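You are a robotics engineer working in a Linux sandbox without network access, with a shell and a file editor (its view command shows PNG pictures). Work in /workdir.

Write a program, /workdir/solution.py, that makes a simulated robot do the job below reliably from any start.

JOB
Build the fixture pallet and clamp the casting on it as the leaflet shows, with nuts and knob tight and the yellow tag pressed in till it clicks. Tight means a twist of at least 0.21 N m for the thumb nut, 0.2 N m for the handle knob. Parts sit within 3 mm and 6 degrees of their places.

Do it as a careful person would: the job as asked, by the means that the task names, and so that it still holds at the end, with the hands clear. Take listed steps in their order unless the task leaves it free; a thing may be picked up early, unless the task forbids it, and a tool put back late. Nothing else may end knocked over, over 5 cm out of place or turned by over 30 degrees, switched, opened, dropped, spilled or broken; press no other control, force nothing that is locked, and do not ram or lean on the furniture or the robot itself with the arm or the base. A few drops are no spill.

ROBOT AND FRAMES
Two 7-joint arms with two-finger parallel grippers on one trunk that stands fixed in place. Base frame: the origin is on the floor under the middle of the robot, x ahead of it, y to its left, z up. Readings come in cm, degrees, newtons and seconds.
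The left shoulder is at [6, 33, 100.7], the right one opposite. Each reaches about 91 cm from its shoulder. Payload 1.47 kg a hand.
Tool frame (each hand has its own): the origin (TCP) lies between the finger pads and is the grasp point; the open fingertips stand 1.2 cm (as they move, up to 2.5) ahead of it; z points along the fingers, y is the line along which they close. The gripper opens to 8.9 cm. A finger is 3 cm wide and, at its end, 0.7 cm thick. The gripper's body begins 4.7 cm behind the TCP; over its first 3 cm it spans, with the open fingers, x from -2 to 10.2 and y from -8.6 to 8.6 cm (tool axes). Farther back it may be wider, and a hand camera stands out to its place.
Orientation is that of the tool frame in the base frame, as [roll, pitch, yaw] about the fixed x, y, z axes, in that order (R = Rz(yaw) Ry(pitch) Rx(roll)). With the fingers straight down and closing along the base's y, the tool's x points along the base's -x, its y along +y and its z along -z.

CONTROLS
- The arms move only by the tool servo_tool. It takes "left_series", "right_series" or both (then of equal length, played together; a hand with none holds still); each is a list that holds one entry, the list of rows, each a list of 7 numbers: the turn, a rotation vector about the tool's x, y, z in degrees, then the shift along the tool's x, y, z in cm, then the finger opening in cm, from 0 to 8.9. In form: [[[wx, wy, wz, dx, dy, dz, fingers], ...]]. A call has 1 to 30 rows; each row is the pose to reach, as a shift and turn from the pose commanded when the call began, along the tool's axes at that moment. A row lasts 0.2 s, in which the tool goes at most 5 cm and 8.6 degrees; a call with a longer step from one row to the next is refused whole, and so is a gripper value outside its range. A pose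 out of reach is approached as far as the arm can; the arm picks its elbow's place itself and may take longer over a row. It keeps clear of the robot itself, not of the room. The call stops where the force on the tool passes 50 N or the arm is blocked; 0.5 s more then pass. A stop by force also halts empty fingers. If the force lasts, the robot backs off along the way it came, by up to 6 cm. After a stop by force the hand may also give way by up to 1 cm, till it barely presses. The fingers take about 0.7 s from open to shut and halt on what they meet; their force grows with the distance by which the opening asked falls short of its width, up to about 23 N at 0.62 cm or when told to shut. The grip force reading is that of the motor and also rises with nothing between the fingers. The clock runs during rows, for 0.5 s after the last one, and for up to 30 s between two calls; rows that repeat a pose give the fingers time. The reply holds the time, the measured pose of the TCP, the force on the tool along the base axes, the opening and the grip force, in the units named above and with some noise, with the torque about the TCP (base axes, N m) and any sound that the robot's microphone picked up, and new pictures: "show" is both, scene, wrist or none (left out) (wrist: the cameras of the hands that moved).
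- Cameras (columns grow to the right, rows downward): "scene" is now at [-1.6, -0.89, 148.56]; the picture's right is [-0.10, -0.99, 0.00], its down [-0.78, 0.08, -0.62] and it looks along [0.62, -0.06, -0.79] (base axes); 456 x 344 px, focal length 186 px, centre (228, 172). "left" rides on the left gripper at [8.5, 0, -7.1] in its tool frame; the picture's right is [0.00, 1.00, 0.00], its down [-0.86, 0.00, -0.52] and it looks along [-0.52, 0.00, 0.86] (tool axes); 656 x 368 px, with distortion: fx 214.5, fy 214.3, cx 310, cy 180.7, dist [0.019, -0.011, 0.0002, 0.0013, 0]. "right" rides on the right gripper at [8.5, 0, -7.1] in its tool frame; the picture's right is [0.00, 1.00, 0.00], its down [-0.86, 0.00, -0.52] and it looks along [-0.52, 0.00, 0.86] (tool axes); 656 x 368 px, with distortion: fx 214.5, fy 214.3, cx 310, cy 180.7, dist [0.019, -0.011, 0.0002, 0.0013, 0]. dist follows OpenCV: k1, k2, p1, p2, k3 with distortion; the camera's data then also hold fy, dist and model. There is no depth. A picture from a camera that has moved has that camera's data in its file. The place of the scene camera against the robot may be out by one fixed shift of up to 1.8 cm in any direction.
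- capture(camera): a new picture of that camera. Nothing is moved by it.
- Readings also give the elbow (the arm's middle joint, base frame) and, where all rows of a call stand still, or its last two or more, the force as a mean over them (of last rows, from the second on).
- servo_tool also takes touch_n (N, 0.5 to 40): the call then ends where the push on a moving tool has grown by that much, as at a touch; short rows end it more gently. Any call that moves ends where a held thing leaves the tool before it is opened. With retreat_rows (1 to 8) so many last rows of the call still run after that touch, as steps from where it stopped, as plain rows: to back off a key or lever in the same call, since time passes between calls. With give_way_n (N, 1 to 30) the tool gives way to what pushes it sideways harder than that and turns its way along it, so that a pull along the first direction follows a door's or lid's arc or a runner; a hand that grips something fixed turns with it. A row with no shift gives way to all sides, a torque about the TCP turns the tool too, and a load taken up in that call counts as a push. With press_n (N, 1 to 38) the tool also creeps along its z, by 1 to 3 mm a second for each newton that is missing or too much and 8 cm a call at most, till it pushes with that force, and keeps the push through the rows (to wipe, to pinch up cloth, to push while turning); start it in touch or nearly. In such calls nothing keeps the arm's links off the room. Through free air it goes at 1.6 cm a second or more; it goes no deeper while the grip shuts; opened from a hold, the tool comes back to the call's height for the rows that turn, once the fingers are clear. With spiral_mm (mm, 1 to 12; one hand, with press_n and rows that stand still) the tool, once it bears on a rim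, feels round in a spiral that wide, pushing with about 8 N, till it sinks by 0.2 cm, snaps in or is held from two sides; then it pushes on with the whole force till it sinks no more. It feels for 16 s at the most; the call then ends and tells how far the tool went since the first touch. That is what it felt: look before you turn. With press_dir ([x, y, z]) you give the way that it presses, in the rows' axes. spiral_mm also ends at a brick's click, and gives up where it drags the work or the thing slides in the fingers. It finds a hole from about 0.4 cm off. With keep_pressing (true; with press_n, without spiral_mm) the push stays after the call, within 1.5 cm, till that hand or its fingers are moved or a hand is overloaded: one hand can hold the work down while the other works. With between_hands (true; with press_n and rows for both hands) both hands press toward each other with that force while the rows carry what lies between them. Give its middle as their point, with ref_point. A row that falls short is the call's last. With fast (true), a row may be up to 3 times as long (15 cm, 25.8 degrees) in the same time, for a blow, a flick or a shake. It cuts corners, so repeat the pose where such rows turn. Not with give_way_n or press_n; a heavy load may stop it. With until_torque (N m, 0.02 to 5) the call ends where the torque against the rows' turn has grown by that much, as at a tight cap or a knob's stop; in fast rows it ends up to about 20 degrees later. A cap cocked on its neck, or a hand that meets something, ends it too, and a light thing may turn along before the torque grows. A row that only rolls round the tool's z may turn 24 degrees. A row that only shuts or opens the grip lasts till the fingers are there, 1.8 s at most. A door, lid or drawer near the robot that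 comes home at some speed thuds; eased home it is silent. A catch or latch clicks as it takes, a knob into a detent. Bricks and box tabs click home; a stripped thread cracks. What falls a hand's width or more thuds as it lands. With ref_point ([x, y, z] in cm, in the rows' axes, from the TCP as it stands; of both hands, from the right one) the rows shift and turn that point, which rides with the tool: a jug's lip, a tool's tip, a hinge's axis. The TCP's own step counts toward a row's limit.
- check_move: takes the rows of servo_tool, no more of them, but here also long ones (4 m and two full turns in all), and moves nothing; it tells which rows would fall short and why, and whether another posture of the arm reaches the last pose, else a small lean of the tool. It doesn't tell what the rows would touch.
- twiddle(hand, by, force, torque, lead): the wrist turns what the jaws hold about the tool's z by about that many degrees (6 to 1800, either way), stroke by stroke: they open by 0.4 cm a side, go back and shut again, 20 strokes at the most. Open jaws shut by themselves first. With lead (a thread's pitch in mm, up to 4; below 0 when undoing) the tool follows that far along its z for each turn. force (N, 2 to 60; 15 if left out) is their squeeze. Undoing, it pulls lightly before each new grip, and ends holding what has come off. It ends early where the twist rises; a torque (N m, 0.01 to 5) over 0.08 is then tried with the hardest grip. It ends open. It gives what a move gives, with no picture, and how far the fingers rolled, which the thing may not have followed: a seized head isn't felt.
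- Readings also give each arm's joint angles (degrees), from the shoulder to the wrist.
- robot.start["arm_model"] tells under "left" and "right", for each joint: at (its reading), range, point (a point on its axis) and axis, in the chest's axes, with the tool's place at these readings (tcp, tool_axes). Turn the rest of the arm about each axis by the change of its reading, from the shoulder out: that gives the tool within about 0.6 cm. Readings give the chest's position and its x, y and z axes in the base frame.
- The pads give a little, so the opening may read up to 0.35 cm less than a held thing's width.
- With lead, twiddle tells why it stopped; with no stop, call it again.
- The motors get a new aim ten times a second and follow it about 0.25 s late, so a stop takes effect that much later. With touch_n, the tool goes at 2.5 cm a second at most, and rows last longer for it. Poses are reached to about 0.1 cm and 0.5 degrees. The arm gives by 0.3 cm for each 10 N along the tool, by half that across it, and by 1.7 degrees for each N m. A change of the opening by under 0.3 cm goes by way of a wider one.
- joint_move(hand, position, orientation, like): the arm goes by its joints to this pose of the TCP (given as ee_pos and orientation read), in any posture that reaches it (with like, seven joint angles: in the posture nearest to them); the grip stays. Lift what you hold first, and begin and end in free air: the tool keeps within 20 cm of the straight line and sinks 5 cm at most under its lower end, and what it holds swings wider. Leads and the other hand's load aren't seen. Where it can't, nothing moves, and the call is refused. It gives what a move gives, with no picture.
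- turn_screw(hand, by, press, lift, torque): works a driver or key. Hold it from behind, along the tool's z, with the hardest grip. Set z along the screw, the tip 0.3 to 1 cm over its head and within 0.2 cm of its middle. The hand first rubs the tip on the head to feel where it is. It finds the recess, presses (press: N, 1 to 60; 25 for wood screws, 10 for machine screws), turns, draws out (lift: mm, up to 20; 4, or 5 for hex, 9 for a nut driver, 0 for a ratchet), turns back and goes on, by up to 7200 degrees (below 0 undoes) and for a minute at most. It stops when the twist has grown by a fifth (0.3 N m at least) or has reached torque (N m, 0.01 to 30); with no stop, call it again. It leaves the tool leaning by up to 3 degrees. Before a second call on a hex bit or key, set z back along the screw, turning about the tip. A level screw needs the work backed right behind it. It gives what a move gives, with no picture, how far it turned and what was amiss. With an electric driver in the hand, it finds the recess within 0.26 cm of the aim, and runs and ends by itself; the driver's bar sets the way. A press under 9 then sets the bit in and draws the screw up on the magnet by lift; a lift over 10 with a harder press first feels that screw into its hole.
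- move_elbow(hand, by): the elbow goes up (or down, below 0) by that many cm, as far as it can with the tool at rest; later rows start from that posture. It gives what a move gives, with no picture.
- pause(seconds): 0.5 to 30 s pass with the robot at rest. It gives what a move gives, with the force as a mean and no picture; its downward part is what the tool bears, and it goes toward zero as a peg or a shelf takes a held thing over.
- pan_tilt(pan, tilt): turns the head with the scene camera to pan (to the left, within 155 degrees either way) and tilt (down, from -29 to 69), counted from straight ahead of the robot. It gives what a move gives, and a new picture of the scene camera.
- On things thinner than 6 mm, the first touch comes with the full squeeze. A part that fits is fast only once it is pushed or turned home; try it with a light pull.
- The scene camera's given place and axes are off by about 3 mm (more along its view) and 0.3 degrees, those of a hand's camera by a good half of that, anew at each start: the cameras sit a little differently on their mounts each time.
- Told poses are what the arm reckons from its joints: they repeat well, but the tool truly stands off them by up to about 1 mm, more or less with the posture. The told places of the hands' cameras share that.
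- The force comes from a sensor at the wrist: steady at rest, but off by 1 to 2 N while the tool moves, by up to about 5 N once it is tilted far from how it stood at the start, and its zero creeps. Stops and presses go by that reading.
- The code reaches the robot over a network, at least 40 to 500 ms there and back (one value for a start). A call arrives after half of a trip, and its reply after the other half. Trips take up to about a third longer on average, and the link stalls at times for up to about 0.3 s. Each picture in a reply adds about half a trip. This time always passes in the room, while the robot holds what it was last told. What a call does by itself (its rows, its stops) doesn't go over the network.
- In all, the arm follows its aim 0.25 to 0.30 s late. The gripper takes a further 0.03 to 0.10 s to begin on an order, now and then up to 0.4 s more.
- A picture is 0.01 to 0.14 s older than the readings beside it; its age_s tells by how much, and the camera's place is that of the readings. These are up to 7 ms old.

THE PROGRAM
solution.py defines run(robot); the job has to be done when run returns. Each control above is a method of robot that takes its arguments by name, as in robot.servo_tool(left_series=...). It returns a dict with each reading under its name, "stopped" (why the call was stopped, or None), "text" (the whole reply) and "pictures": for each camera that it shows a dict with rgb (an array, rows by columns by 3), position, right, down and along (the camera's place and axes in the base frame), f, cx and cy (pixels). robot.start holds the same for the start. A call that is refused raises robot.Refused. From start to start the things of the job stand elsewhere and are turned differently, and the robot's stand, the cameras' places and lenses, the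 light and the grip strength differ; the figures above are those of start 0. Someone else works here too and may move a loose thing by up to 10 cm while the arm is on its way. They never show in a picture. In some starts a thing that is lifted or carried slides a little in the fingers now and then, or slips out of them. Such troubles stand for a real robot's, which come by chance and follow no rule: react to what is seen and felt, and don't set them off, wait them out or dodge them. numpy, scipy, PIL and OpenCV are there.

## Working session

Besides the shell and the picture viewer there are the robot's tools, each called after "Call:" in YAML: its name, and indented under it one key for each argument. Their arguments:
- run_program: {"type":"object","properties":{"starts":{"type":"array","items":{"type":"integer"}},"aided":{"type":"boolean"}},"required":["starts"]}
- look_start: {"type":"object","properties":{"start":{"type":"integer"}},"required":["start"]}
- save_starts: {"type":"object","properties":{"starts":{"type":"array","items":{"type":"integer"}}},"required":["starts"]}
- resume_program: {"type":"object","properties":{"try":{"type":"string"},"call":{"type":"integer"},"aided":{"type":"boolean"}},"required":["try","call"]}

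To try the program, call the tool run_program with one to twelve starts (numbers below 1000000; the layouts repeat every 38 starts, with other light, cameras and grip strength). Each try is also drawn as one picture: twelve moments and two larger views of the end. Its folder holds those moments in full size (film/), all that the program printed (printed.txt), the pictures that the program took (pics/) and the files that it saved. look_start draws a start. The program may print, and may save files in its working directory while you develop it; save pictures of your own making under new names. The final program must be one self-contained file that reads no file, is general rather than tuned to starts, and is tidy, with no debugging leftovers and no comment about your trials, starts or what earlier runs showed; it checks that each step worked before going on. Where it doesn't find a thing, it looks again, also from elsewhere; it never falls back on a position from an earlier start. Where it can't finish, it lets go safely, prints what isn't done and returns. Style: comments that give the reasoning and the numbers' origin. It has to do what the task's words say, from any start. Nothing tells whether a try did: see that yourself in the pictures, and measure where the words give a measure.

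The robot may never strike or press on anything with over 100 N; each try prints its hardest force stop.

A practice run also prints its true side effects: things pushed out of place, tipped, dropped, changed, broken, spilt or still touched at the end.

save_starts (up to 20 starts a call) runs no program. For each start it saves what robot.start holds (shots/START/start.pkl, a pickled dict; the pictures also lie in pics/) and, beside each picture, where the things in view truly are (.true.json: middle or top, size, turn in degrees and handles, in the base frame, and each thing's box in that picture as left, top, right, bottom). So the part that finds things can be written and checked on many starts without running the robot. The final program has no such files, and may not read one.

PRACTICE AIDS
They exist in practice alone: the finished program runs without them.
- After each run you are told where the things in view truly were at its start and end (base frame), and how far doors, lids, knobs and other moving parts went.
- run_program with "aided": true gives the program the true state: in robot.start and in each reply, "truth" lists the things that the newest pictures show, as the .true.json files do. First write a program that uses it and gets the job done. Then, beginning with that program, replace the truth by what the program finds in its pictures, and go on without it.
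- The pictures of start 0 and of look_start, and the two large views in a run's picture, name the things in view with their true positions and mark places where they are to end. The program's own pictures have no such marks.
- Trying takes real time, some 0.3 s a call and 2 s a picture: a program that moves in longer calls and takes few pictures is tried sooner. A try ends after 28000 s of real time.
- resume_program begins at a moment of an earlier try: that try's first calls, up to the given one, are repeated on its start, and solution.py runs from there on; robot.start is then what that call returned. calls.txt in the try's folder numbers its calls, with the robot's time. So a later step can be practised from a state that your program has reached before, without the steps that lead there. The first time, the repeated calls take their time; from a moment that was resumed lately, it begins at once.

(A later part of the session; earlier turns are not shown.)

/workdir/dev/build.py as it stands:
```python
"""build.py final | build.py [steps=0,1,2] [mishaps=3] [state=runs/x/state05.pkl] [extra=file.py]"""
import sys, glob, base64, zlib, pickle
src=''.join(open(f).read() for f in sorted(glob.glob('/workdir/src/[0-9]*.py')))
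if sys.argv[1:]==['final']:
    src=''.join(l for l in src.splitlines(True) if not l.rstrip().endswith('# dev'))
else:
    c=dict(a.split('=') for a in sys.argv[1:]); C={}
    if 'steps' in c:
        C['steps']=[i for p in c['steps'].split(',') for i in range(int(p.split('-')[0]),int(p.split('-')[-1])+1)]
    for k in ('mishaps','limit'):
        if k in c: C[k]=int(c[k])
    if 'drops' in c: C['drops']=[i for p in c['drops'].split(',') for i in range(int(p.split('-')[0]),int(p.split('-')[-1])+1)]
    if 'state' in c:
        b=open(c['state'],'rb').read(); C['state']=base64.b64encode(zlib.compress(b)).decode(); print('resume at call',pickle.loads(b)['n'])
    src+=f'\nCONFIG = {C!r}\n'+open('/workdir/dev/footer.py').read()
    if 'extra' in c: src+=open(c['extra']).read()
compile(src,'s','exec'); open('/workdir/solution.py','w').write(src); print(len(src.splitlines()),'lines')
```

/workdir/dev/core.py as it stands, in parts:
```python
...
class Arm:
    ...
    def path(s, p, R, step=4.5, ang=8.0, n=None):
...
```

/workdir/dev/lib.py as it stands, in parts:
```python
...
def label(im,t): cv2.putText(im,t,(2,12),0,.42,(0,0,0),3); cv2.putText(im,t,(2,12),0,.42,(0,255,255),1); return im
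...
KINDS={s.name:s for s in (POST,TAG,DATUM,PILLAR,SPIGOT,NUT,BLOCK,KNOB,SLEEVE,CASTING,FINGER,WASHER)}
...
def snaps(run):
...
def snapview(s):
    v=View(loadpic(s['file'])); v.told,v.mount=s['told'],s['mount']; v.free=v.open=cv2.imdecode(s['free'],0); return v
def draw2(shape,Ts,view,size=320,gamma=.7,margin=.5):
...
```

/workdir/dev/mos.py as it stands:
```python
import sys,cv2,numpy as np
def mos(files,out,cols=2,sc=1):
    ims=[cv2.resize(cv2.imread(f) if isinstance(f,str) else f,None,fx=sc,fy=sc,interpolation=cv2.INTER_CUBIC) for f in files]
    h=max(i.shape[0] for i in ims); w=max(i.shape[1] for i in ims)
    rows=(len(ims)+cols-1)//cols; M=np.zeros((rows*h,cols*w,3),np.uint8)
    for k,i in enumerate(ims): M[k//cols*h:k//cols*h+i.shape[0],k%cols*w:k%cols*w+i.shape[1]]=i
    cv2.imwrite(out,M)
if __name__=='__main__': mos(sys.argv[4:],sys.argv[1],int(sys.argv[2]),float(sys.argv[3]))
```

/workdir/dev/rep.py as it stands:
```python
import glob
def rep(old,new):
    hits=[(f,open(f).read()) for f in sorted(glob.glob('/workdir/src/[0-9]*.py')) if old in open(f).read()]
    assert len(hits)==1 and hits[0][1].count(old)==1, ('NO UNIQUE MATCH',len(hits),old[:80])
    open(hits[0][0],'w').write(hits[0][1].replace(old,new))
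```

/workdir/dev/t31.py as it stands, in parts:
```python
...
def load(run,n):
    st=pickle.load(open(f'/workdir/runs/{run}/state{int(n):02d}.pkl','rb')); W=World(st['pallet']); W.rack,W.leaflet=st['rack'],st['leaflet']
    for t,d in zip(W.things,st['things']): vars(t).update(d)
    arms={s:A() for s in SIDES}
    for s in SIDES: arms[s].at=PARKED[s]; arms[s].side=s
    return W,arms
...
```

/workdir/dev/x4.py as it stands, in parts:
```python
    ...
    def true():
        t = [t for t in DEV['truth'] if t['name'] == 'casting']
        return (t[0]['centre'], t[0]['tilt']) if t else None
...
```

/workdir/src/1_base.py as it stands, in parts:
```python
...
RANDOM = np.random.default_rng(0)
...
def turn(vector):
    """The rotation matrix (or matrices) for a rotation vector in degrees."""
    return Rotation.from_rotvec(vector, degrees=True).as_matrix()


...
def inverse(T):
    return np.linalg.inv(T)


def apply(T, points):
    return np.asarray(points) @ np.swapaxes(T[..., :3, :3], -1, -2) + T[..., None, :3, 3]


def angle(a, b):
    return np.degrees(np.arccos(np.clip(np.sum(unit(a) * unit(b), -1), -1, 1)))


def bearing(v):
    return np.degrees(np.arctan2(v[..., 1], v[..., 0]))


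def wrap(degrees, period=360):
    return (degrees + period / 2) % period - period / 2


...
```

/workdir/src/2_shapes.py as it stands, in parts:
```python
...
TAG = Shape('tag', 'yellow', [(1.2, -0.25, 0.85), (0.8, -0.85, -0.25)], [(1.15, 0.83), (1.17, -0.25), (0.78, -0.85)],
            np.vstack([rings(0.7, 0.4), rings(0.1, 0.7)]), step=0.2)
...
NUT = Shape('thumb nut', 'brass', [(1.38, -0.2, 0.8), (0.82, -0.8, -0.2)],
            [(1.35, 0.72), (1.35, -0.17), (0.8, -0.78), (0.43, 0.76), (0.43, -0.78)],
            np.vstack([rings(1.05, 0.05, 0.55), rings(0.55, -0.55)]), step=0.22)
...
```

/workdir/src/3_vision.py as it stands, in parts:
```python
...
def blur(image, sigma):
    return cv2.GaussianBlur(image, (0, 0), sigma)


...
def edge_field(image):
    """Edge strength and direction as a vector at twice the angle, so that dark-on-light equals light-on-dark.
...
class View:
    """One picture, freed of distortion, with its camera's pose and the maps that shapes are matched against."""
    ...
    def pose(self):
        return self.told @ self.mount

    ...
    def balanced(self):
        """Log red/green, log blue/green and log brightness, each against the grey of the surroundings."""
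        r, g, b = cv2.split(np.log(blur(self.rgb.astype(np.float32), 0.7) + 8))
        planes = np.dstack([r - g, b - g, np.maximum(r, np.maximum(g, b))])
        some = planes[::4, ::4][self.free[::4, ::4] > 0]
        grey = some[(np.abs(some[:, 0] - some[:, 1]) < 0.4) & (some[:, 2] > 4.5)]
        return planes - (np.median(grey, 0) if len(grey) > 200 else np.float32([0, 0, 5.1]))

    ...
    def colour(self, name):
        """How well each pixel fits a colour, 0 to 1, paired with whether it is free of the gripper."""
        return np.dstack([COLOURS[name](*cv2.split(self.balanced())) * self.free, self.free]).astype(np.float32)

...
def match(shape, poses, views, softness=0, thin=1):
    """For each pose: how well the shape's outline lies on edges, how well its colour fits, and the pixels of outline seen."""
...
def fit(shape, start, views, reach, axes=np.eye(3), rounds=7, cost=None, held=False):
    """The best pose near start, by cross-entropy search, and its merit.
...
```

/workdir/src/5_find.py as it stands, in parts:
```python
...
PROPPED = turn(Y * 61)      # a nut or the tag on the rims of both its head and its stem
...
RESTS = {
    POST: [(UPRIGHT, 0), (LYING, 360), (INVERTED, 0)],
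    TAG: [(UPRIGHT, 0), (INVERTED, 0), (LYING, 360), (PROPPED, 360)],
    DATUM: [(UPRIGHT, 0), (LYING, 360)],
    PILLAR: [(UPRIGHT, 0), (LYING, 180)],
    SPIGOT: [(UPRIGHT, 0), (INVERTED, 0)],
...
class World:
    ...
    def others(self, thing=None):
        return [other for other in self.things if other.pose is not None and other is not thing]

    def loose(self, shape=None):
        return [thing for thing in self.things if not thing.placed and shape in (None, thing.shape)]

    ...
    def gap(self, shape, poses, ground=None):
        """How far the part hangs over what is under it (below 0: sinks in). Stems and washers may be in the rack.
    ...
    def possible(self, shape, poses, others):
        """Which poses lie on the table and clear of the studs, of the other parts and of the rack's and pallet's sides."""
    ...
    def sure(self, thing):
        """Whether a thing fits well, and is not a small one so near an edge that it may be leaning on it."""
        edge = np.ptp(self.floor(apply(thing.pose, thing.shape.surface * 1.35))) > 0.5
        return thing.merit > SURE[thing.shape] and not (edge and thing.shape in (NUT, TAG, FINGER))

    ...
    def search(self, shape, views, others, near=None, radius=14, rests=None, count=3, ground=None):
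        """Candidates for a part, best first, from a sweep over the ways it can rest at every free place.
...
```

View /tmp/v.png

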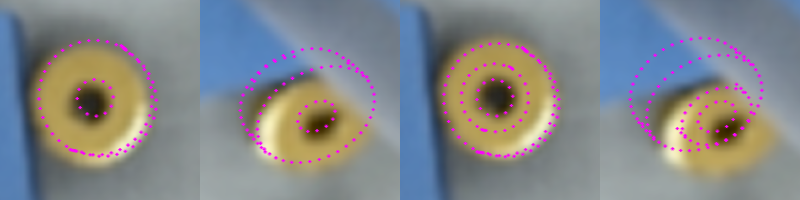

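```bash
cd /workdir/dev; cat > /tmp/e.py <<'E'
from rep import rep
rep("thing.checked or abs(T[2, 2]) > 0.999 and world.sure", "thing.checked or T[2, 2] > 0.999 and world.sure")
E
PYTHONPATH=. python /tmp/e.py; cd ..; python dev/build.py limit=4000; cat dev/s.py
```

```text
2341 lines
"""compact summary of runs: s.py 013 [start]"""
import sys,glob,re
for d in sorted(glob.glob(f'/workdir/runs/{sys.argv[1]}_start{sys.argv[2] if len(sys.argv)>2 else "*"}')):
    print('##',d.split('/')[-1]); out=[];cur=None
    for l in open(d+'/notes.txt'):
        m=re.match(r'\[(\d+) (\d+)s cpu(\d+)\] +(.*)',l)
        if not m: continue
        n,t,_,x=m.groups(); t=int(t)
        if x.startswith('=== step') or x.startswith('END'):
            real=float(x.split()[-1])
            if cur: out.append(f"{cur['h']}@{cur['n']} {t-cur['t']}s/{real-cur['r']:.0f} "+re.sub(r'(p{4,})',lambda m:f'p*{len(m.group(1))} ',cur['e']))
            cur=dict(h=x.split()[2]+x.split()[-3][:4] if x[0]=='=' else '',t=t,n=n,e='',r=real)
        elif cur is None: continue
        elif x.startswith('gripped'): cur['e']+='G'
        elif x.startswith('insert'): cur['e']+='p'
        elif x.startswith('second look'): cur['e']+='2'
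        elif x.startswith('thread'): cur['e']+='t'
        elif x.startswith('stroke'): cur['e']+='.'
        elif x.startswith('slide'): cur['e']+=' SLIDE '
        elif x.startswith('spiral'): cur['e']+='S'
        elif x.startswith('unwound'): cur['e']+='U'
        elif x.startswith('press'): cur['e']+='P'
        elif x.startswith(('MISHAP','CRASH','REFUSED','the tag','seek','survey again','notice','drag','nudge','aside')): cur['e']+=f' <{n}:{x[:48]}> '
    print(' | '.join(out))
```

Call:
run_program:
  starts: [71,57,47,51]
  aided: true

```text
start 71: the program ran to its end; ended at 1277 s after 466 calls; force stops 0; side effects: none; picture: runs/021_start71/film.png
truly, at the start (base frame, cm): rest post middle [54.0, -1.3, 77.3], turned -3.0 degrees; rest post middle [66.9, -38.6, 77.3], turned 110.0 degrees; rest post middle [73.8, -19.6, 77.3], turned 115.0 degrees; rest post middle [56.5, -37.3, 77.3], turned -173.0 degrees; centre pillar middle [45.5, -35.8, 76.3], turned -30.0 degrees; locating spigot middle [41.2, 26.6, 75.5], turned -37.0 degrees; datum ball middle [75.4, 2.2, 76.7], turned 109.0 degrees; handle block middle [43.0, 38.7, 75.1], turned -47.0 degrees; casting middle [62.1, 37.1, 75.7], turned -102.0 degrees; clamp sleeve middle [66.0, -22.0, 80.1], turned -90.0 degrees; clamp finger middle [52.2, -35.2, 74.5], turned 175.0 degrees; clamp washer middle [42.5, -22.0, 76.6], turned -90.0 degrees; clamp sleeve middle [66.0, -29.0, 80.1], turned -90.0 degrees; clamp finger middle [35.8, -13.8, 74.5], turned 77.0 degrees; clamp washer middle [42.5, -29.0, 76.6], turned -90.0 degrees; thumb nut middle [35.0, -35.3, 74.8], turned -169.0 degrees
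truly, at the end (base frame, cm): rest post middle [65.4, 15.0, 79.4], turned -153.0 degrees; rest post middle [50.6, 7.0, 79.4], turned -56.0 degrees; rest post middle [50.5, 15.0, 79.4], turned -9.0 degrees; locating spigot middle [58.0, 11.0, 83.2], turned 172.0 degrees; handle block middle [42.8, 11.0, 77.9], turned -90.0 degrees; casting middle [58.0, 11.0, 84.4], turned -89.0 degrees; clamp sleeve middle [67.5, 18.6, 81.7], turned -135.0 degrees; clamp finger middle [49.4, 4.2, 86.6], turned 39.0 degrees; clamp washer middle [67.5, 18.6, 87.4], turned 179.0 degrees; clamp sleeve middle [48.5, 3.4, 81.7], turned 16.0 degrees; clamp finger middle [66.5, 17.9, 86.6], turned -142.0 degrees; thumb nut middle [58.0, 11.0, 85.5], turned -51.0 degrees; thumb nut middle [48.5, 3.4, 88.4], turned -137.0 degrees; thumb nut middle [67.5, 18.6, 88.4], turned -66.0 degrees; handle knob middle [42.8, 11.0, 80.5], turned -45.0 degrees; data tag middle [47.6, 17.2, 77.3], turned 147.0 degrees
sim 1276 real 2118 cpu 57 calls 466

start 57: the program ran to its end; ended at 585 s after 153 calls; force stops 0; side effects: none; picture: runs/021_start57/film.png
truly, at the start (base frame, cm): rest post middle [65.1, 2.7, 77.3], turned -130.0 degrees; rest post middle [78.9, 2.6, 77.3], turned 159.0 degrees; rest post middle [58.1, 3.7, 77.3], turned 29.0 degrees; rest post middle [50.9, 4.1, 77.3], turned 73.0 degrees; centre pillar middle [65.1, -32.1, 76.3], turned -35.0 degrees; locating spigot middle [55.9, 33.2, 75.5], turned 137.0 degrees; datum ball middle [81.2, 19.8, 76.7], turned -179.0 degrees; handle block middle [75.8, 32.2, 75.1], turned -47.0 degrees; casting middle [71.2, 55.2, 75.7], turned 29.0 degrees; clamp sleeve middle [71.0, -17.0, 80.1], turned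 -90.0 degrees; clamp finger middle [41.7, 1.8, 74.5], turned -101.0 degrees; clamp washer middle [47.5, -17.0, 76.6], turned -90.0 degrees; clamp sleeve middle [71.0, -24.0, 80.1], turned -90.0 degrees; clamp finger middle [72.6, -29.8, 74.5], turned 27.0 degrees; clamp washer middle [47.5, -24.0, 76.6], turned -90.0 degrees; thumb nut middle [61.8, -25.7, 76.4], turned 57.0 degrees
truly, at the end (base frame, cm): rest post middle [70.4, 20.0, 79.4], turned -115.0 degrees; rest post middle [55.6, 12.0, 79.4], turned 129.0 degrees; rest post middle [70.4, 12.0, 79.4], turned -120.0 degrees; rest post middle [55.6, 20.0, 79.4], turned 149.0 degrees; centre pillar middle [65.1, -32.1, 76.3], turned -35.0 degrees; locating spigot middle [55.9, 33.2, 75.5], turned 137.0 degrees; datum ball middle [81.2, 19.8, 76.7], turned -179.0 degrees; handle block middle [75.8, 32.2, 75.1], turned -47.0 degrees; casting middle [71.2, 55.2, 75.7], turned 29.0 degrees; clamp sleeve middle [71.0, -17.0, 80.1], turned -90.0 degrees; clamp finger middle [41.7, 1.8, 74.5], turned -101.0 degrees; clamp washer middle [47.5, -17.0, 76.6], turned -90.0 degrees; clamp sleeve middle [71.0, -24.0, 80.1], turned -90.0 degrees; clamp finger middle [72.6, -29.8, 74.5], turned 27.0 degrees; clamp washer middle [47.5, -24.0, 76.6], turned -90.0 degrees; thumb nut middle [61.8, -25.7, 76.4], turned 57.0 degrees
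tag: there is no way to grip the tag
tag: there is no way to grip the tag
tag: there is no way to grip the tag
tag: no tag is to be seen
tag: no tag is to be seen
tag: no tag is to be seen
tag: no tag is to be seen
Stopped: the tag could not be fitted. Not done: tag, datum ball, centre pillar, locating spigot, thumb nut, handle block, handle knob, clamp sleeve, clamp sleeve, casting, clamp finger, clamp finger, clamp washer, clamp washer, thumb nut, thumb nut
sim 585 real 683 cpu 160 calls 153

start 47: the program ran to its end; ended at 1407 s after 545 calls; force stops 0; side effects: none; picture: runs/021_start47/film.png
truly, at the start (base frame, cm): rest post middle [63.5, -20.0, 77.8], turned -13.0 degrees; rest post middle [82.5, -19.7, 77.3], turned 147.0 degrees; rest post middle [54.4, -44.2, 77.3], turned 13.0 degrees; rest post middle [62.1, -6.1, 77.3], turned -96.0 degrees; centre pillar middle [79.9, -16.8, 75.7], turned -72.0 degrees; locating spigot middle [43.4, 24.9, 75.5], turned 44.0 degrees; datum ball middle [82.0, 10.2, 76.7], turned -99.0 degrees; handle block middle [45.7, 50.5, 75.1], turned 79.0 degrees; casting middle [69.3, 40.9, 75.7], turned 11.0 degrees; clamp sleeve middle [71.0, -27.0, 80.1], turned -90.0 degrees; clamp finger middle [42.4, -21.2, 75.6], turned 180.0 degrees; clamp washer middle [47.5, -27.0, 76.6], turned -90.0 degrees; clamp sleeve middle [71.0, -34.0, 80.1], turned -90.0 degrees; clamp finger middle [48.1, -8.1, 74.5], turned -15.0 degrees; clamp washer middle [47.5, -34.0, 76.6], turned -90.0 degrees; thumb nut middle [49.6, -18.8, 76.4], turned -161.0 degrees
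truly, at the end (base frame, cm): rest post middle [55.6, 10.0, 79.4], turned -88.0 degrees; rest post middle [55.6, 2.0, 79.4], turned 102.0 degrees; locating spigot middle [63.0, 6.1, 83.2], turned -105.0 degrees; handle block middle [47.8, 6.0, 77.9], turned 90.0 degrees; casting middle [63.0, 6.0, 84.4], turned 18.0 degrees; clamp sleeve middle [53.4, -1.5, 81.7], turned -60.0 degrees; clamp finger middle [54.4, -0.8, 86.6], turned 38.0 degrees; clamp washer middle [72.5, 13.7, 87.3], turned -45.0 degrees; clamp sleeve middle [72.5, 13.6, 81.7], turned -75.0 degrees; clamp finger middle [71.6, 12.9, 86.6], turned -142.0 degrees; thumb nut middle [63.0, 6.0, 85.5], turned -121.0 degrees; thumb nut middle [72.5, 13.6, 88.4], turned 9.0 degrees; thumb nut middle [53.4, -1.6, 88.4], turned -111.0 degrees; handle knob middle [47.8, 6.0, 80.5], turned -9.0 degrees
sim 1407 real 2407 cpu 71 calls 545

start 51: the program ran to its end; ended at 1469 s after 631 calls; force stops 0; side effects: none; picture: runs/021_start51/film.png
truly, at the start (base frame, cm): rest post middle [64.8, -48.7, 77.3], turned 36.0 degrees; rest post middle [79.5, -11.8, 77.3], turned -30.0 degrees; rest post middle [83.9, -16.9, 77.3], turned -38.0 degrees; rest post middle [55.3, -10.6, 77.3], turned -179.0 degrees; centre pillar middle [70.4, -16.3, 77.9], turned -127.0 degrees; locating spigot middle [46.7, 19.0, 75.5], turned 158.0 degrees; datum ball middle [67.9, -10.2, 76.7], turned 1.0 degrees; handle block middle [69.6, 53.0, 75.1], turned -156.0 degrees; casting middle [65.2, 27.5, 75.7], turned -94.0 degrees; clamp sleeve middle [76.0, -32.0, 80.1], turned -90.0 degrees; clamp finger middle [69.7, -22.8, 76.1], turned 37.0 degrees; clamp washer middle [52.5, -32.0,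 76.6], turned -90.0 degrees; clamp sleeve middle [76.0, -39.0, 80.1], turned -90.0 degrees; clamp finger middle [45.6, -2.8, 74.5], turned -68.0 degrees; clamp washer middle [52.5, -39.0, 76.6], turned -90.0 degrees; thumb nut middle [50.4, -46.2, 74.8], turned 99.0 degrees
truly, at the end (base frame, cm): rest post middle [60.6, 5.0, 79.4], turned -105.0 degrees; rest post middle [60.6, -3.0, 79.4], turned -98.0 degrees; rest post middle [75.4, 5.1, 79.4], turned -178.0 degrees; locating spigot middle [68.0, 1.0, 83.2], turned 158.0 degrees; datum ball middle [78.6, -5.6, 78.8], turned 145.0 degrees; handle block middle [52.8, 1.0, 77.9], turned 90.0 degrees; casting middle [68.1, 1.1, 84.4], turned -91.0 degrees; clamp sleeve middle [58.5, -6.5, 81.7], turned -45.0 degrees; clamp washer middle [77.5, 8.6, 87.3], turned -45.0 degrees; clamp sleeve middle [77.5, 8.6, 81.7], turned -75.0 degrees; clamp finger middle [76.6, 7.9, 86.6], turned -142.0 degrees; thumb nut middle [77.6, 8.6, 88.4], turned -165.0 degrees; thumb nut middle [58.5, -6.6, 88.4], turned 27.0 degrees; handle knob middle [52.8, 1.0, 80.5], turned -128.0 degrees
handle block: the handle block slipped from the fingers
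sim 1469 real 2889 cpu 63 calls 631
```

```bash
cd /workdir; python dev/s.py 021; grep -n -i "tag\|nudge\|aside\|MISHAP" runs/021_start57/notes.txt | cut -c1-220 | head -60
```

```text
## 021_start47
0post@12 56s/43 UGp | 1post@27 34s/30 Gp | 2post@40 32s/30 Gp | 3post@53 33s/29 Gp | 4tag@66 59s/70 GpSP | 5ball@90 65s/67 GGp | 6pill@115 103s/122 2G2G SLIDE pS | 7spig@150 36s/46 Gp | 8nut@163 130s/262 UGpt....... | 9bloc@219 30s/37 Gp | 10knob@232 118s/213 Gpt....... | 11slee@286 39s/48 Gp | 12slee@299 35s/45 Gp | 13cast@311 40s/50 Gp | 14fing@327 49s/61 2Gp | 15fing@342 74s/89 2GGp | 16wash@370 28s/47 Gp | 17wash@382 35s/60 GpS | 18nut@397 227s/608 Gpt................ | 19nut@487 146s/383 Gpt.......
## 021_start51
0post@12 51s/41 Gp | 1post@26 32s/27 Gp | 2post@39 26s/27 Gp | 3post@52 32s/33 Gp | 4tag@66 48s/51 GpP | 5ball@85 63s/68 GGp | 6pill@111 28s/31 Gp | 7spig@124 25s/29 Gp | 8nut@135 226s/490 GpSt................ | 9bloc@226 56s/64 G <234:MISHAP the handle block slipped from the fingers>  <239:seek <handle block [67.29 45.25 75.1 ] z[0. 0. 1> Gp | 10knob@252 113s/202 Gpt....... | 11slee@307 47s/81 Gp | 12slee@321 34s/48 Gp | 13cast@334 37s/46 Gp | 14fing@351 27s/41 Gp | 15fing@365 29s/42 Gp | 16wash@378 34s/46 Gp | 17wash@392 34s/53 GpS | 18nut@408 374s/1091 GGpt............................. | 19nut@571 118s/316 Gpt........
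## 021_start57
0post@12 54s/42 Gp | 1post@26 48s/43 Gp | 2post@43 28s/27 Gp | 3post@55 36s/33 Gp | 4tag@68 379s/467 2 <70:nudge inf inf inf>  <70:MISHAP there is no way to grip the tag>  <74:nudge inf inf inf>  <74:MISHAP there is no way to grip the tag>  <78:nudge inf inf inf>  <78:MISHAP there is no way to grip the tag>  <93:survey again rack (array([ 59.17, -13.41,  74.8 > U <106:survey again rack (array([ 59.18, -13.44,  74.8 >  <106:MISHAP no tag is to be seen>  <121:survey again rack (array([ 59.18, -13.44,  74.8 >  <121:MISHAP no tag is to be seen>  <136:survey again rack (array([ 59.18, -13.45,  74.8 >  <136:MISHAP no tag is to be seen>  <151:survey again rack (array([ 59.18, -13.45,  74.8 >  <151:MISHAP no tag is to be seen> 
## 021_start71
0post@12 57s/43 Gp | 1post@26 35s/29 Gp | 2post@39 34s/32 Gp | 3post@52 40s/36 Gp | 4tag@65 54s/56 GpP | 5ball@85 27s/28 Gp | 6pill@95 35s/40 Gp | 7spig@107 36s/37 Gp | 8nut@120 147s/291 GpSt....... | 9bloc@175 46s/96 GpS | 10knob@190 131s/237 Gpt....... | 11slee@244 36s/52 Gp | 12slee@256 41s/51 Gp | 13cast@270 43s/48 Gp | 14fing@286 34s/55 Gp | 15fing@299 37s/42 Gp | 16wash@312 35s/44 Gp | 17wash@324 38s/41 UGp | 18nut@339 176s/413 2GGpt....... | 19nut@407 152s/375 U2Gpt.......
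15:    <tag [ 41.89 -18.27  74.85] z[ 0. -0. -1.] yaw 0 m0.41>
65:[68 206s cpu25] === step 4 tag real 216
66:[68 206s cpu28] plan <tag [ 41.89 -18.27  74.85] z[ 0. -0. -1.] yaw 0 m0.41> left cost 9.8 final False lean 45->45 w 2.4 hold [-0.79  0.    1.98] goal [ 47.12 -10.11  77.55]
67:[69 212s cpu28]   snap14 tag look 0.45 was 0.41 [-0.07 -0.03  0.  ] 
68:[70 216s cpu29] second look <tag [ 41.78 -18.47  75.04] z[0.24 0.6  0.76] yaw -89 m0.51 lean>
69:[70 216s cpu29]   snap15 tag second 0.51 
70:[70 216s cpu29]   snap16 tag second 0.51 
71:[70 216s cpu33] plan <tag [ 41.78 -18.47  75.04] z[0.24 0.6  0.76] yaw -89 m0.51 lean> left cost inf 
72:[70 216s cpu34] nudge inf inf inf
73:[70 216s cpu34] MISHAP there is no way to grip the tag
74:[74 226s cpu38] plan <tag [ 41.78 -18.47  75.04] z[0.24 0.6  0.76] yaw -89 m0.51 lean> left cost inf 
75:[74 226s cpu38] nudge inf inf inf
76:[74 226s cpu38] MISHAP there is no way to grip the tag
77:[78 235s cpu44] plan <tag [ 41.78 -18.47  75.04] z[0.24 0.6  0.76] yaw -89 m0.51 lean> left cost inf 
78:[78 235s cpu44] nudge inf inf inf
79:[78 235s cpu44] MISHAP there is no way to grip the tag
94:    <tag ?>
116:    <tag ?>
123:[106 357s cpu99] MISHAP no tag is to be seen
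138:    <tag ?>
145:[121 428s cpu120] MISHAP no tag is to be seen
160:    <tag ?>
167:[136 493s cpu141] MISHAP no tag is to be seen
182:    <tag ?>
189:[151 559s cpu160] MISHAP no tag is to be seen
```

```bash
cd /workdir/dev; rm -f /tmp/v.png; cat v.py; python v.py 021_start57:14,15,16; python - <<'E'
import glob,json
for f in sorted(glob.glob('/workdir/runs/021_start57/pics/*.true.json')):
    for t in (lambda d: d if isinstance(d,list) else d.get('things',d))(json.load(open(f))):
        if 'tag' in t['name']: print(f[-22:],t); break
E
```

```text
"""v.py run:k,k,k ... : prior green, fit magenta"""
from lib import *
ims=[]
for a in sys.argv[1:]:
    run,ks=a.split(':'); S=snaps(run)
    for k in ks.split(','):
        s=S[int(k)]; ims.append(label(draw2(s['shape'],[s['prior'],s['T']] if s['prior'] is not None else [s['T']],snapview(s)),f"{run[9:]}:{k} {s['text'][:34]}"))
mos(ims,'/tmp/v.png',min(5,len(ims)))
```

View /tmp/v.png

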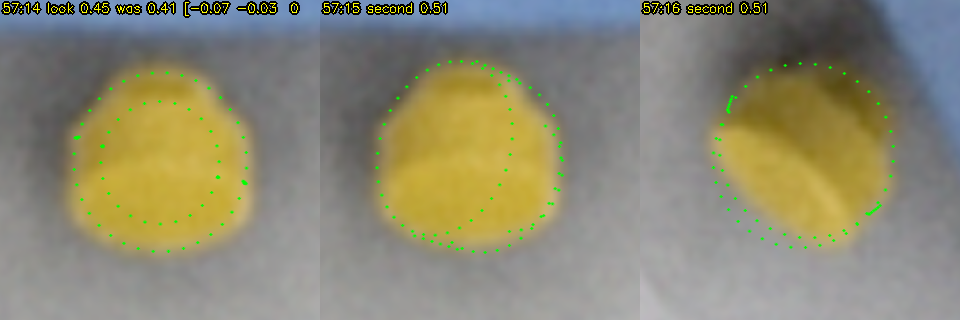

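```bash
cd /workdir/dev; sed -n 60,100p lib.py; sed -n 1,128p ../src/2_shapes.py; cat t31.py | head -20
```

```text
            s['run']=run; s['shape']=KINDS[s['shape']]
            e=np.linalg.norm(P-s['told'][:3,3]-0*P,axis=1)*0+np.linalg.norm(A-s['told'][:3,2],axis=1)*100
            side=np.array(['left' in f for f,_ in js]); st=pickle.load(open(sorted(glob.glob(run+'/state*.pkl'))[0],'rb'))['arms']
            err=np.where(side[:,None],st['left'][1],st['right'][1])
            e=e+np.linalg.norm(P-err-s['told'][:3,3],axis=1)
            s['file']=js[e.argmin()][0].replace('.json','.png'); s['side']='left' if side[e.argmin()] else 'right'; out.append(s)
    return out
def snapview(s):
    v=View(loadpic(s['file'])); v.told,v.mount=s['told'],s['mount']; v.free=v.open=cv2.imdecode(s['free'],0); return v
def draw2(shape,Ts,view,size=320,gamma=.7,margin=.5):
    T=Ts[0]; u,v,d=view.project(T[None,:3,3]); half=(shape.radius*1.15+margin)*view.K[0,0]/d[0]
    s=size/2/half; A=np.array([[s,0,size/2-s*u[0]],[0,s,size/2-s*v[0]]])
    im=cv2.warpAffine(view.rgb[:,:,::-1],A,(size,size),flags=cv2.INTER_CUBIC); im=(255*(im/255.)**gamma).astype(np.uint8)
    for T,col in zip(Ts,((0,255,0),(255,0,255),(255,255,0))):
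        if T is None: continue
        TT,E=shape.facing(T[None],view.eye); E=shape.outlines[E]; u,v,_=view.project(E[...,:3],TT); vis=np.abs(E[...,3:]).sum(-1)
        for a,b,w in zip(u[0],v[0],vis[0]):
            if w: cv2.circle(im,(int((a*s+A[0,2])*16),int((b*s+A[1,2])*16)),14,col,-1,cv2.LINE_AA,4)
    return im

# ---------------------------------------------------------------- the parts

class Shape:
    """A part's model, about the middle of its bounding box, with z as its axis.

    solids: cylinders (radius, bottom, top) and boxes ((half x, half y), bottom, top).
    rims: circles (radius, z) or (radius, z, x, y) that show as edges.
    inside: points that show the part's colour from any side.
    ball: (radius, z) of a sphere on the axis.  lines: straight edges other than those of the boxes.
    """

    def __init__(self, name, colour, solids, rims, inside, round=True, ball=None, lines=(), step=0.3):
        self.name, self.colour, self.solids, self.round, self.ball = name, colour, solids, round, ball
        self.inside = np.array(inside, float)
        lines, surface = list(lines), []
        for size, low, high in solids:
            if np.ndim(size):
                corners = grid((-size[0], size[0]), (-size[1], size[1]), (low, high))
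                lines += [(a, b) for a, b in itertools.combinations(corners, 2) if (a != b).sum() == 1]
                surface.append(box_points(corners[0], corners[-1], 0.8))
            else:
                # Seen from +x, as facing() arranges, a cylinder's sides lie at +-y.
                lines += [((0, y, low), (0, y, high)) for y in (-size, size) if round]
                surface += [circle(size, z, int(6 + 7 * size)) for z in span(low, high, 0.8)]
                surface += [circle(r, high, int(1 + 7 * r)) for r in np.arange(0, size, 0.9)]
        if ball:
            surface += [circle(ball[0] * np.cos(a), ball[1] + ball[0] * np.sin(a), 10) for a in (0, np.pi / 4, np.pi / 2)]
        self.surface = np.vstack(surface)
        self.radius = np.linalg.norm(self.surface, axis=1).max()
        self.low, self.high = self.surface[:, 2].min(), self.surface[:, 2].max()

        def ring(radius, middle, axes=np.eye(3)):
            points = circle(radius, 0, max(10, int(2 * np.pi * radius / step)))
            return np.c_[points @ axes.T + middle, np.cross(Z, points) @ axes.T * 2 * np.pi / len(points)]

        # Each row of an outline is a point and the short step along the edge that it stands for.
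        edges = [ring(radius, (*(middle or (0, 0)), z)) for radius, z, *middle in rims]
        for a, b in np.array(lines, float):
            n = int(np.ceil(np.linalg.norm(b - a) / step))
            edges.append([(*(a + (b - a) * (i + 0.5) / n), *((b - a) / n)) for i in range(n)])
        edges, outlines = np.vstack(edges), []
        for up, about in grid(np.arange(-90, 91, 6), [0] if round else np.arange(15, 360, 30)):
            towards = turn(Z * about) @ turn(Y * (90 - up))
            rows = np.vstack([edges, ring(ball[0], Z * ball[1], towards)]) if ball else edges
            rays = unit(20 * towards[:, 2] - rows[:, :3]) * np.geomspace(0.15, 6, 14)[:, None, None]
            outlines.append(rows[~self.holds(rows[:, :3] + rays, -0.07).any(0)])
        self.outlines = np.zeros((len(outlines), max(map(len, outlines)), 6), np.float32)
        for padded, rows in zip(self.outlines, outlines):
            padded[:len(rows)] = rows

    def holds(self, points, margin=0):
        """Which points, given in the part's frame, lie inside it."""
        x, y, z = np.moveaxis(points, -1, 0)
        radius = np.hypot(x, y)
        within = [(z > low - margin) & (z < high + margin) &
                  ((abs(x) < size[0] + margin) & (abs(y) < size[1] + margin) if np.ndim(size) else radius < size + margin)
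                  for size, low, high in self.solids]
        return np.any(within + ([np.hypot(radius, z - self.ball[1]) < self.ball[0] + margin] if self.ball else []), 0)

    def facing(self, poses, eye):
        """The poses, with round parts turned to face the eye, and which of the outlines shows from there."""
        local = np.einsum('nij,ni->nj', poses[:, :3, :3], eye - poses[:, :3, 3])
        up = np.round((180 - angle(local, Z)) / 6).astype(int)
        if not self.round:
            return poses, 12 * up + (bearing(local) // 30).astype(int) % 12
        (c, s), turned = unit(local[:, :2] + 1e-6).T[..., None], poses.copy()
        turned[..., 0], turned[..., 1] = c * poses[..., 0] + s * poses[..., 1], c * poses[..., 1] - s * poses[..., 0]
        return turned, up


def rings(radius, *heights):
    return np.vstack([circle(radius, z, 6) for z in heights])


# Colours by log red/green, log blue/green and log brightness against the table. The bounds are wide,
# since cast and exposure differ from picture to picture.
COLOURS = {
    'red': lambda r, b, v: ramp(r, 0.5, 0.8) * ramp(b, -0.5, -0.35),
    'orange': lambda r, b, v: ramp(r, 0.3, 0.5) * ramp(-b, 0.15, 0.3),
    'yellow': lambda r, b, v: ramp(-b, 0.35, 0.7) * ramp(-r, -0.45, -0.3),
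    'brass': lambda r, b, v: ramp(-b, 0.15, 0.35) * ramp(b, -1.15, -0.8) * ramp(-r, -0.45, -0.3),
    'olive': lambda r, b, v: ramp(-b, 0.02, 0.09) * ramp(-v, -0.15, 0.05) * ramp(b, -0.45, -0.3),
    'blue': lambda r, b, v: ramp(b - r, 0.3, 0.55),
    'dark': lambda r, b, v: ramp(-v, 0.35, 0.7),
    'steel': lambda r, b, v: ramp(r - b, -0.9, -0.6) * ramp(b - r, -0.6, -0.35) * ramp(v, -1.2, -0.85),
    'light': lambda r, b, v: ramp(-abs(b - r), -0.45, -0.25) * ramp(v, -0.6, -0.3),
}
BRIGHT = ('red', 'orange', 'yellow', 'brass')

# Sizes as measured with the hand cameras and the finger gap.
POST = Shape('rest post', 'steel', [(1.05, -2.2, 3.3), (0.58, -3.3, -2.2)],
             [(1.0, 3.28), (1.12, -2.15), (0.55, -3.3)], rings(0.4, -1.2, 0.6, 2.4, 3.2))
TAG = Shape('tag', 'yellow', [(1.2, -0.25, 0.85), (0.8, -0.85, -0.25)], [(1.15, 0.83), (1.17, -0.25), (0.78, -0.85)],
            np.vstack([rings(0.7, 0.4), rings(0.1, 0.7)]), step=0.2)
DATUM = Shape('datum ball', 'dark', [(0.9, -1.6, -0.1), (0.56, -2.7, -1.6), (0.3, -0.1, 1.0)],
              [(0.88, -0.1), (0.88, -1.6), (0.55, -2.68)], rings(0.45, -1.5, -0.9), ball=(0.87, 1.82), step=0.2)
PILLAR = Shape('centre pillar', 'red', [(1.78, -2.3, 2.3)],
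               [(r, z) for r in (1.77, 0.46) for z in (-2.28, 2.28)], rings(1.3, -1.8, 0, 1.8))
SPIGOT = Shape('locating spigot', 'light', [(3.95, -1.45, -0.3), (3.5, -0.3, 0.2), (1.7, 0.2, 1.45)],
               [(3.95, -1.45), (3.93, -0.32), (3.5, 0.2), (1.7, 0.2), (1.62, 1.42), (0.37, 1.42), (0.4, -1.45)],
               rings(2.6, 0), step=0.45)
NUT = Shape('thumb nut', 'brass', [(1.38, -0.2, 0.8), (0.82, -0.8, -0.2)],
            [(1.35, 0.72), (1.35, -0.17), (0.8, -0.78), (0.43, 0.76), (0.43, -0.78)],
            np.vstack([rings(1.05, 0.05, 0.55), rings(0.55, -0.55)]), step=0.22)
BLOCK = Shape('handle block', 'olive', [((4.7, 2.4), -1.1, 1.1)],
              [(0.48, z, x, 0) for x in (-3.2, 0, 3.2) for z in (-1.08, 1.08)],
              grid((-4, -1.6, 1.6, 4), (-1.6, 1.6), [0.5]), round=False, step=0.45)
KNOB = Shape('handle knob', 'steel', [(1.35, -0.2, 1.15), (1.0, 1.15, 1.55), (0.92, -1.55, -0.2)],
             [(1.0, 1.52), (1.33, 1.13), (1.32, -0.18), (0.92, -1.55), (0.43, -1.55)], rings(0.6, 1.0), step=0.22)
SLEEVE = Shape('clamp sleeve', 'steel', [(0.9, -4.45, 4.45)],
               [(r, z) for r in (0.89, 0.44) for z in (-4.43, 4.43)], rings(0.4, -3, 0, 2.5))
LUGS = circle(10.3, 1.7, 10)
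CASTING = Shape('casting', 'light', [(9.4, -1.7, -1.2)],
                [(10.0, 1.7), (9.1, 1.7), (4.0, -0.8), (4.72, -0.8)] + [(0.28, 1.7, x, y) for x, y, _ in LUGS],
                rings(6.5, -1), round=False, step=0.6)
FINGER = Shape('clamp finger', 'orange', [((2.4, 0.9), -0.5, 0.5)], [(0.45, z, -1.1, 0) for z in (-0.5, 0.5)],
               grid((-2.0, 0, 1, 2.0), (-0.5, 0.5), [0]), round=False, step=0.22)
WASHER = Shape('clamp washer', 'steel', [(1.15, -0.25, 0.25)],
               [(r, z) for r in (1.14, 0.48) for z in (-0.25, 0.25)], rings(0.8, 0), step=0.2)

RACK_HOLES = np.array([[12, 10.5], [4.5, 10.5], [4.5, 3.5], [4.5, -3.5], [4.5, -10.5], [-3, -10.5]])
RACK_PINS = grid((-11.5, 12), (-3.5, -10.5))
RACK = Shape('rack', 'blue', [((15.5, 13.5), -0.8, 0.8)], [(0.72, 0.8, x, y) for x, y in RACK_HOLES],
             grid(span(-14, 14, 4), span(-12, 12, 4), [0.8]), round=False, step=1.0)
LEAFLET = Shape('leaflet', 'light', [((15.4, 21), -0.05, 0.05)], [],
                grid((-14.5, -4.8, 13), span(-20.5, 20.5, 4), [0]), round=False, step=1.5)

"""planner diagnosis from a saved state: run:state:step:x,y"""
from lib import *
def note(*a): pass
class A: pass
def load(run,n):
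    st=pickle.load(open(f'/workdir/runs/{run}/state{int(n):02d}.pkl','rb')); W=World(st['pallet']); W.rack,W.leaflet=st['rack'],st['leaflet']
    for t,d in zip(W.things,st['things']): vars(t).update(d)
    arms={s:A() for s in SIDES}
    for s in SIDES: arms[s].at=PARKED[s]; arms[s].side=s
    return W,arms
def topview(W,c,half=16,s=12,marks=()):
    H=W.heights(); i,j=int(c[0]/CELL),int((c[1]+100)/CELL); k=int(half/CELL)
    im=cv2.applyColorMap(np.uint8(np.clip((H[i-k:i+k,j-k:j+k][::-1,::-1]-TABLE)/12,0,1)**.6*255),cv2.COLORMAP_TURBO)
    return cv2.resize(im,(2*half*s,2*half*s),interpolation=cv2.INTER_NEAREST)
if __name__=='__main__':
    ims=[]
    for a in sys.argv[1:]:
        run,n,k,c=a.split(':'); W,arms=load(run,n); st=STEPS[int(k)]; c=np.array(eval(c))
        th=min((t for t in W.loose(st.shape) if t.pose is not None),key=lambda t:np.linalg.norm(t.place[:2]-c),default=None)
        if th is None: print(a,'none'); continue
```

```bash
cd /workdir/dev; cat > q.py <<'E'
from lib import *
from t31 import load
def note(*a): pass
run='021_start57'
W,arms=load(run,4); S=snaps(run); V=[snapview(S[15]),snapview(S[16])]
th=W.loose(TAG)[0]; others=W.others(th); ims=[]
print([t for t in (x.shape.name for x in others if np.linalg.norm(x.place-th.place)<8)])
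print('rack local',apply(inverse(W.rack),[th.place]))
for r in RESTS[TAG]:
    for t in W.search(TAG,V,others,th.place,3,[r],2):
        print(t.place,t.pose[:3,2],t.merit,W.sure(t),match(TAG,t.pose[None],V)[:2])
# free fit
best=[]
for yaw in range(0,360,30):
    T=pose(th.place+Z*.3,turn(Z*yaw)@PROPPED)
    T,s=fit(TAG,T,V,(.3,.3,.3,15,15,0),T[:3,:3],rounds=12); best.append((s,T))
best.sort(key=lambda b:-b[0])
for s,T in best[:4]: print('free',s,T[:3,3],T[:3,2],W.gap(TAG,T[None]),W.possible(TAG,T[None],others))
T=best[0][1]
ims=[draw2(TAG,[T],v) for v in V]
mos(ims,'/tmp/v.png',4)
E
rm -f /tmp/v.png; python q.py
```

```text
['clamp washer']
rack local [[-17.28  -4.78   0.05]]
[ 41.83 -18.38  74.85] [0. 0. 1.] 0.39093968581100025 False (array([0.48]), array([1.]))
[ 41.83 -18.38  74.85] [0. 0. 1.] 0.3907143501969247 False (array([0.48]), array([1.]))
[ 41.83 -18.38  74.85] [0. 0. 1.] 0.39077189047970384 False (array([0.48]), array([1.]))
[ 41.83 -18.38  74.85] [0. 0. 1.] 0.3907135804159756 False (array([0.48]), array([1.]))
[ 42.   -18.11  75.2 ] [-0.78 -0.62  0.  ] 0.2928764287788576 False (array([0.29]), array([1.]))
[ 41.79 -18.47  75.17] [0.27 0.83 0.48] 0.4593487853535038 False (array([0.46]), array([1.]))
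free 0.5687067483612103 [ 41.79 -18.47  74.83] [0.19 0.45 0.87] [-0.3] [ True]
free 0.5682141345475007 [ 41.78 -18.47  74.84] [0.2  0.46 0.87] [-0.28] [ True]
free 0.5654608815602249 [ 41.73 -18.45  74.92] [0.32 0.46 0.83] [-0.22] [ True]
free 0.5630719526855936 [ 41.99 -18.32  75.05] [-0.76 -0.03  0.64] [-0.09] [ True]
```

View /tmp/v.png

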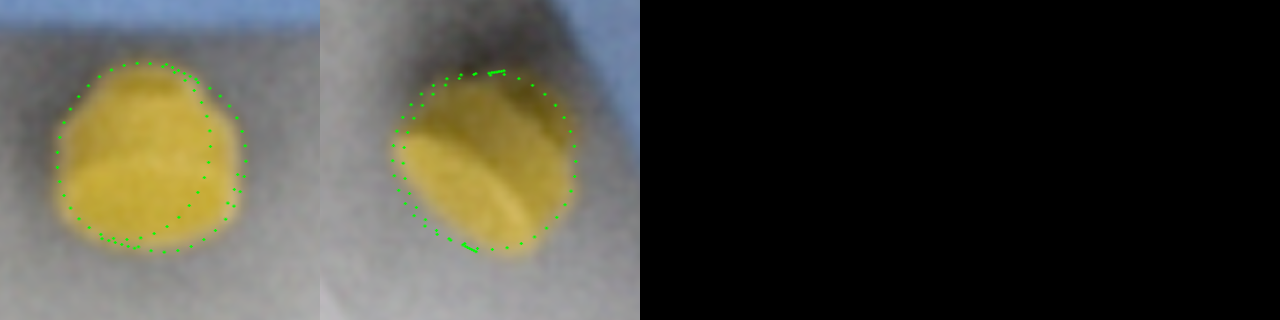

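```bash
cd /workdir/dev; cat > q.py <<'E'
from lib import *
import itertools
ims=[]; sets=[]
for run in sorted(os.path.basename(r) for r in glob.glob('/workdir/runs/019_*')+glob.glob('/workdir/runs/021_*')+glob.glob('/workdir/runs/018_*')):
    S=snaps(run); i=0
    while i<len(S)-1:
        s=S[i]
        if s['shape'] in (TAG,NUT) and s['text'].startswith(('second','sought')) and S[i+1]['text']==s['text']:
            sets.append((run,i,s['shape'].name,s['T'],[s,S[i+1]])); i+=1
        i+=1
print(len(sets)); 
pickle.dump([(r,i,n,T,[{k:v for k,v in s.items() if k!='shape'} for s in ss]) for r,i,n,T,ss in sets],open('/tmp/sets.pkl','wb'))
for j,(run,i,n,T,ss) in enumerate(sets):
    for s in ss: ims.append(label(draw2(KINDS[n],[T],snapview(s),size=130),f"{j} {s['text'][7:11]} @{angle(T[:3,2],Z):.0f}"))
mos(ims,'/tmp/v.png',12)
E
rm -f /tmp/v.png; python q.py
```

```text
20
```

View /tmp/v.png

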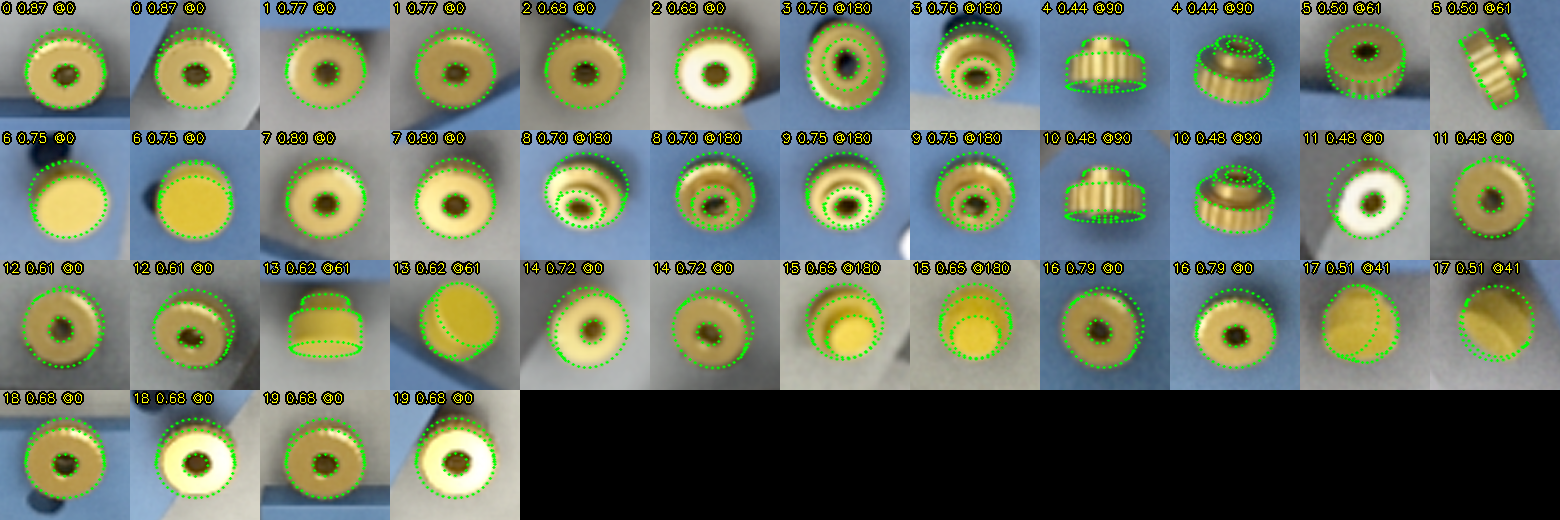

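```bash
cd /workdir/dev; cat > q.py <<'E'
from lib import *
sets=pickle.load(open('/tmp/sets.pkl','rb'))
old=View.edges.__wrapped__
def mk(mode):
    @functools.lru_cache(60)
    def edges(self,softness,kind):
        if softness:
            gain = np.float32([np.hypot(1, softness / 1.1)] * 2 + [1]); return blur(self.edges(0, kind), softness) * gain
        image=self.rgb.astype(np.float32); hue=edge_field(blur(self.balanced()[..., :2] * 150, 0.7))
        if mode==0: f=.7*edge_field(blur(image,.7))+.4*hue
        if mode==1: f=.7*edge_field(blur(image,.7)[...,:1]*1.7)+.4*hue
        if mode==2: f=.6*edge_field(blur(image,.7)[...,:1]*1.7)+.5*hue
        if mode in (3,4):
            m=cv2.erode((self.colour('yellow')[...,0]>.9).astype(np.float32),np.ones((3,3)))
            r=blur(image[...,0],.5); fill=blur(r*m,1.5)/(blur(m,1.5)+1e-4)
            inner=edge_field(blur(np.where(m>0,r,fill),.6)[...,None]*(1.7 if mode==3 else 1.0))*m[...,None]
            f=(.7*edge_field(blur(image,.7))+.4*hue)*(1-m[...,None])+inner
        return np.dstack([f * self.free[..., None], self.free]).astype(np.float32)
    return edges
for mode in range(5):
  View.edges=mk(mode); print('mode',mode)
  for j in (6,13,15,17):
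    run,i,n,T0,ss=sets[j]; V=[snapview(s) for s in ss]; floor=apply(T0,TAG.surface)[:,2].min(); floor=74 if floor<75 else 75.6; out=f' {j}: '
    for axes,period in RESTS[TAG]:
        res=[]
        for yaw in range(0,period or 1,45):
            T=pose((*T0[:2,3],floor-(TAG.surface@axes.T)[:,2].min()),turn(Z*yaw)@axes)
            T,s=fit(TAG,T,V,(.3,.3,0,0,0,15 if period else 0)); res.append((s,bearing(T[:3,2])))
        res.sort(reverse=True); far=[r for r in res if abs(wrap(r[1]-res[0][1]))>40]
        out+=f' @{angle(axes[:,2],Z):.0f}: {res[0][0]:.2f}'+(f'/{res[0][1]:.0f} ({far[0][0]:.2f})' if period else '')
    res=[]
    for k in range(12):
        T=pose(T0[:3,3],Rotation.random(1,RANDOM).as_matrix()[0]); T,s=fit(TAG,T,V,(.3,.3,.3,25,25,0),T[:3,:3],rounds=11); res.append((s,angle(T[:3,2],Z),bearing(T[:3,2])))
    res.sort(reverse=True); print(out,' free',' '.join(f'{s:.2f}@{a:.0f}/{b:.0f}' for s,a,b in res[:4]))
E
python q.py
```

```text
mode 0
 6:  @0: 0.75 @180: 0.41 @90: 0.43/74 (0.39) @61: 0.61/-37 (0.47)  free 0.79@2/-46 0.79@2/-49 0.79@3/-40 0.79@3/-43
 13:  @0: 0.52 @180: 0.43 @90: 0.35/-179 (0.32) @61: 0.62/-180 (0.41)  free 0.62@25/-159 0.62@25/-159 0.62@25/-160 0.61@23/-164
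 15:  @0: 0.37 @180: 0.65 @90: 0.27/-135 (0.26) @61: 0.41/-177 (0.35)  free 0.65@27/-139 0.65@177/54 0.65@177/53 0.65@176/55
 17:  @0: 0.39 @180: 0.37 @90: 0.29/-142 (0.26) @61: 0.49/-179 (0.46)  free 0.49@164/-119 0.49@164/-119 0.49@163/-119 0.49@163/-118
mode 1Traceback (most recent call last):
  File "/workdir/dev/q.py", line 28, in <module>
    T,s=fit(TAG,T,V,(.3,.3,0,0,0,15 if period else 0)); res.append((s,bearing(T[:3,2])))
        ~~~^^^^^^^^^^^^^^^^^^^^^^^^^^^^^^^^^^^^^^^^^^^
  File "/workdir/src/3_vision.py", line 230, in fit
    score = merit(shape, poses, views, softness, 2 if softness else 1, held) - (cost(poses) if cost else 0)
            ~~~~~^^^^^^^^^^^^^^^^^^^^^^^^^^^^^^^^^^^^^^^^^^^^^^^^^^^^^^^^^^^
  File "/workdir/src/3_vision.py", line 199, in merit
    edge, colour, _ = match(shape, poses, views, softness, thin)
                      ~~~~~^^^^^^^^^^^^^^^^^^^^^^^^^^^^^^^^^^^^^
  File "/workdir/src/3_vision.py", line 152, in match
    found = sample(view.edges(softness, kind), u, v)
                   ~~~~~~~~~~^^^^^^^^^^^^^^^^
  File "/workdir/dev/q.py", line 8, in edges
    gain = np.float32([np.hypot(1, softness / 1.1)] * 2 + [1]); return blur(self.edges(0, kind), softness) * gain
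                                                                            ~~~~~~~~~~^^^^^^^^^
  File "/workdir/dev/q.py", line 11, in edges
    if mode==1: f=.7*edge_field(blur(image,.7)[...,:1]*1.7)+.4*hue
                     ~~~~~~~~~~^^^^^^^^^^^^^^^^^^^^^^^^^^^^
  File "/workdir/src/3_vision.py", line 22, in edge_field
    xx, xy, yy = ((a * b).sum(2) for a, b in ((dx, dx), (dx, dy), (dy, dy)))
    ^^^^^^^^^^
  File "/workdir/src/3_vision.py", line 22, in <genexpr>
    xx, xy, yy = ((a * b).sum(2) for a, b in ((dx, dx), (dx, dy), (dy, dy)))
                  ~~~~~~~~~~~^^^
    return umr_sum(a, axis, dtype, out, keepdims, initial, where)
numpy.exceptions.AxisError: axis 2 is out of bounds for array of dimension 2
```

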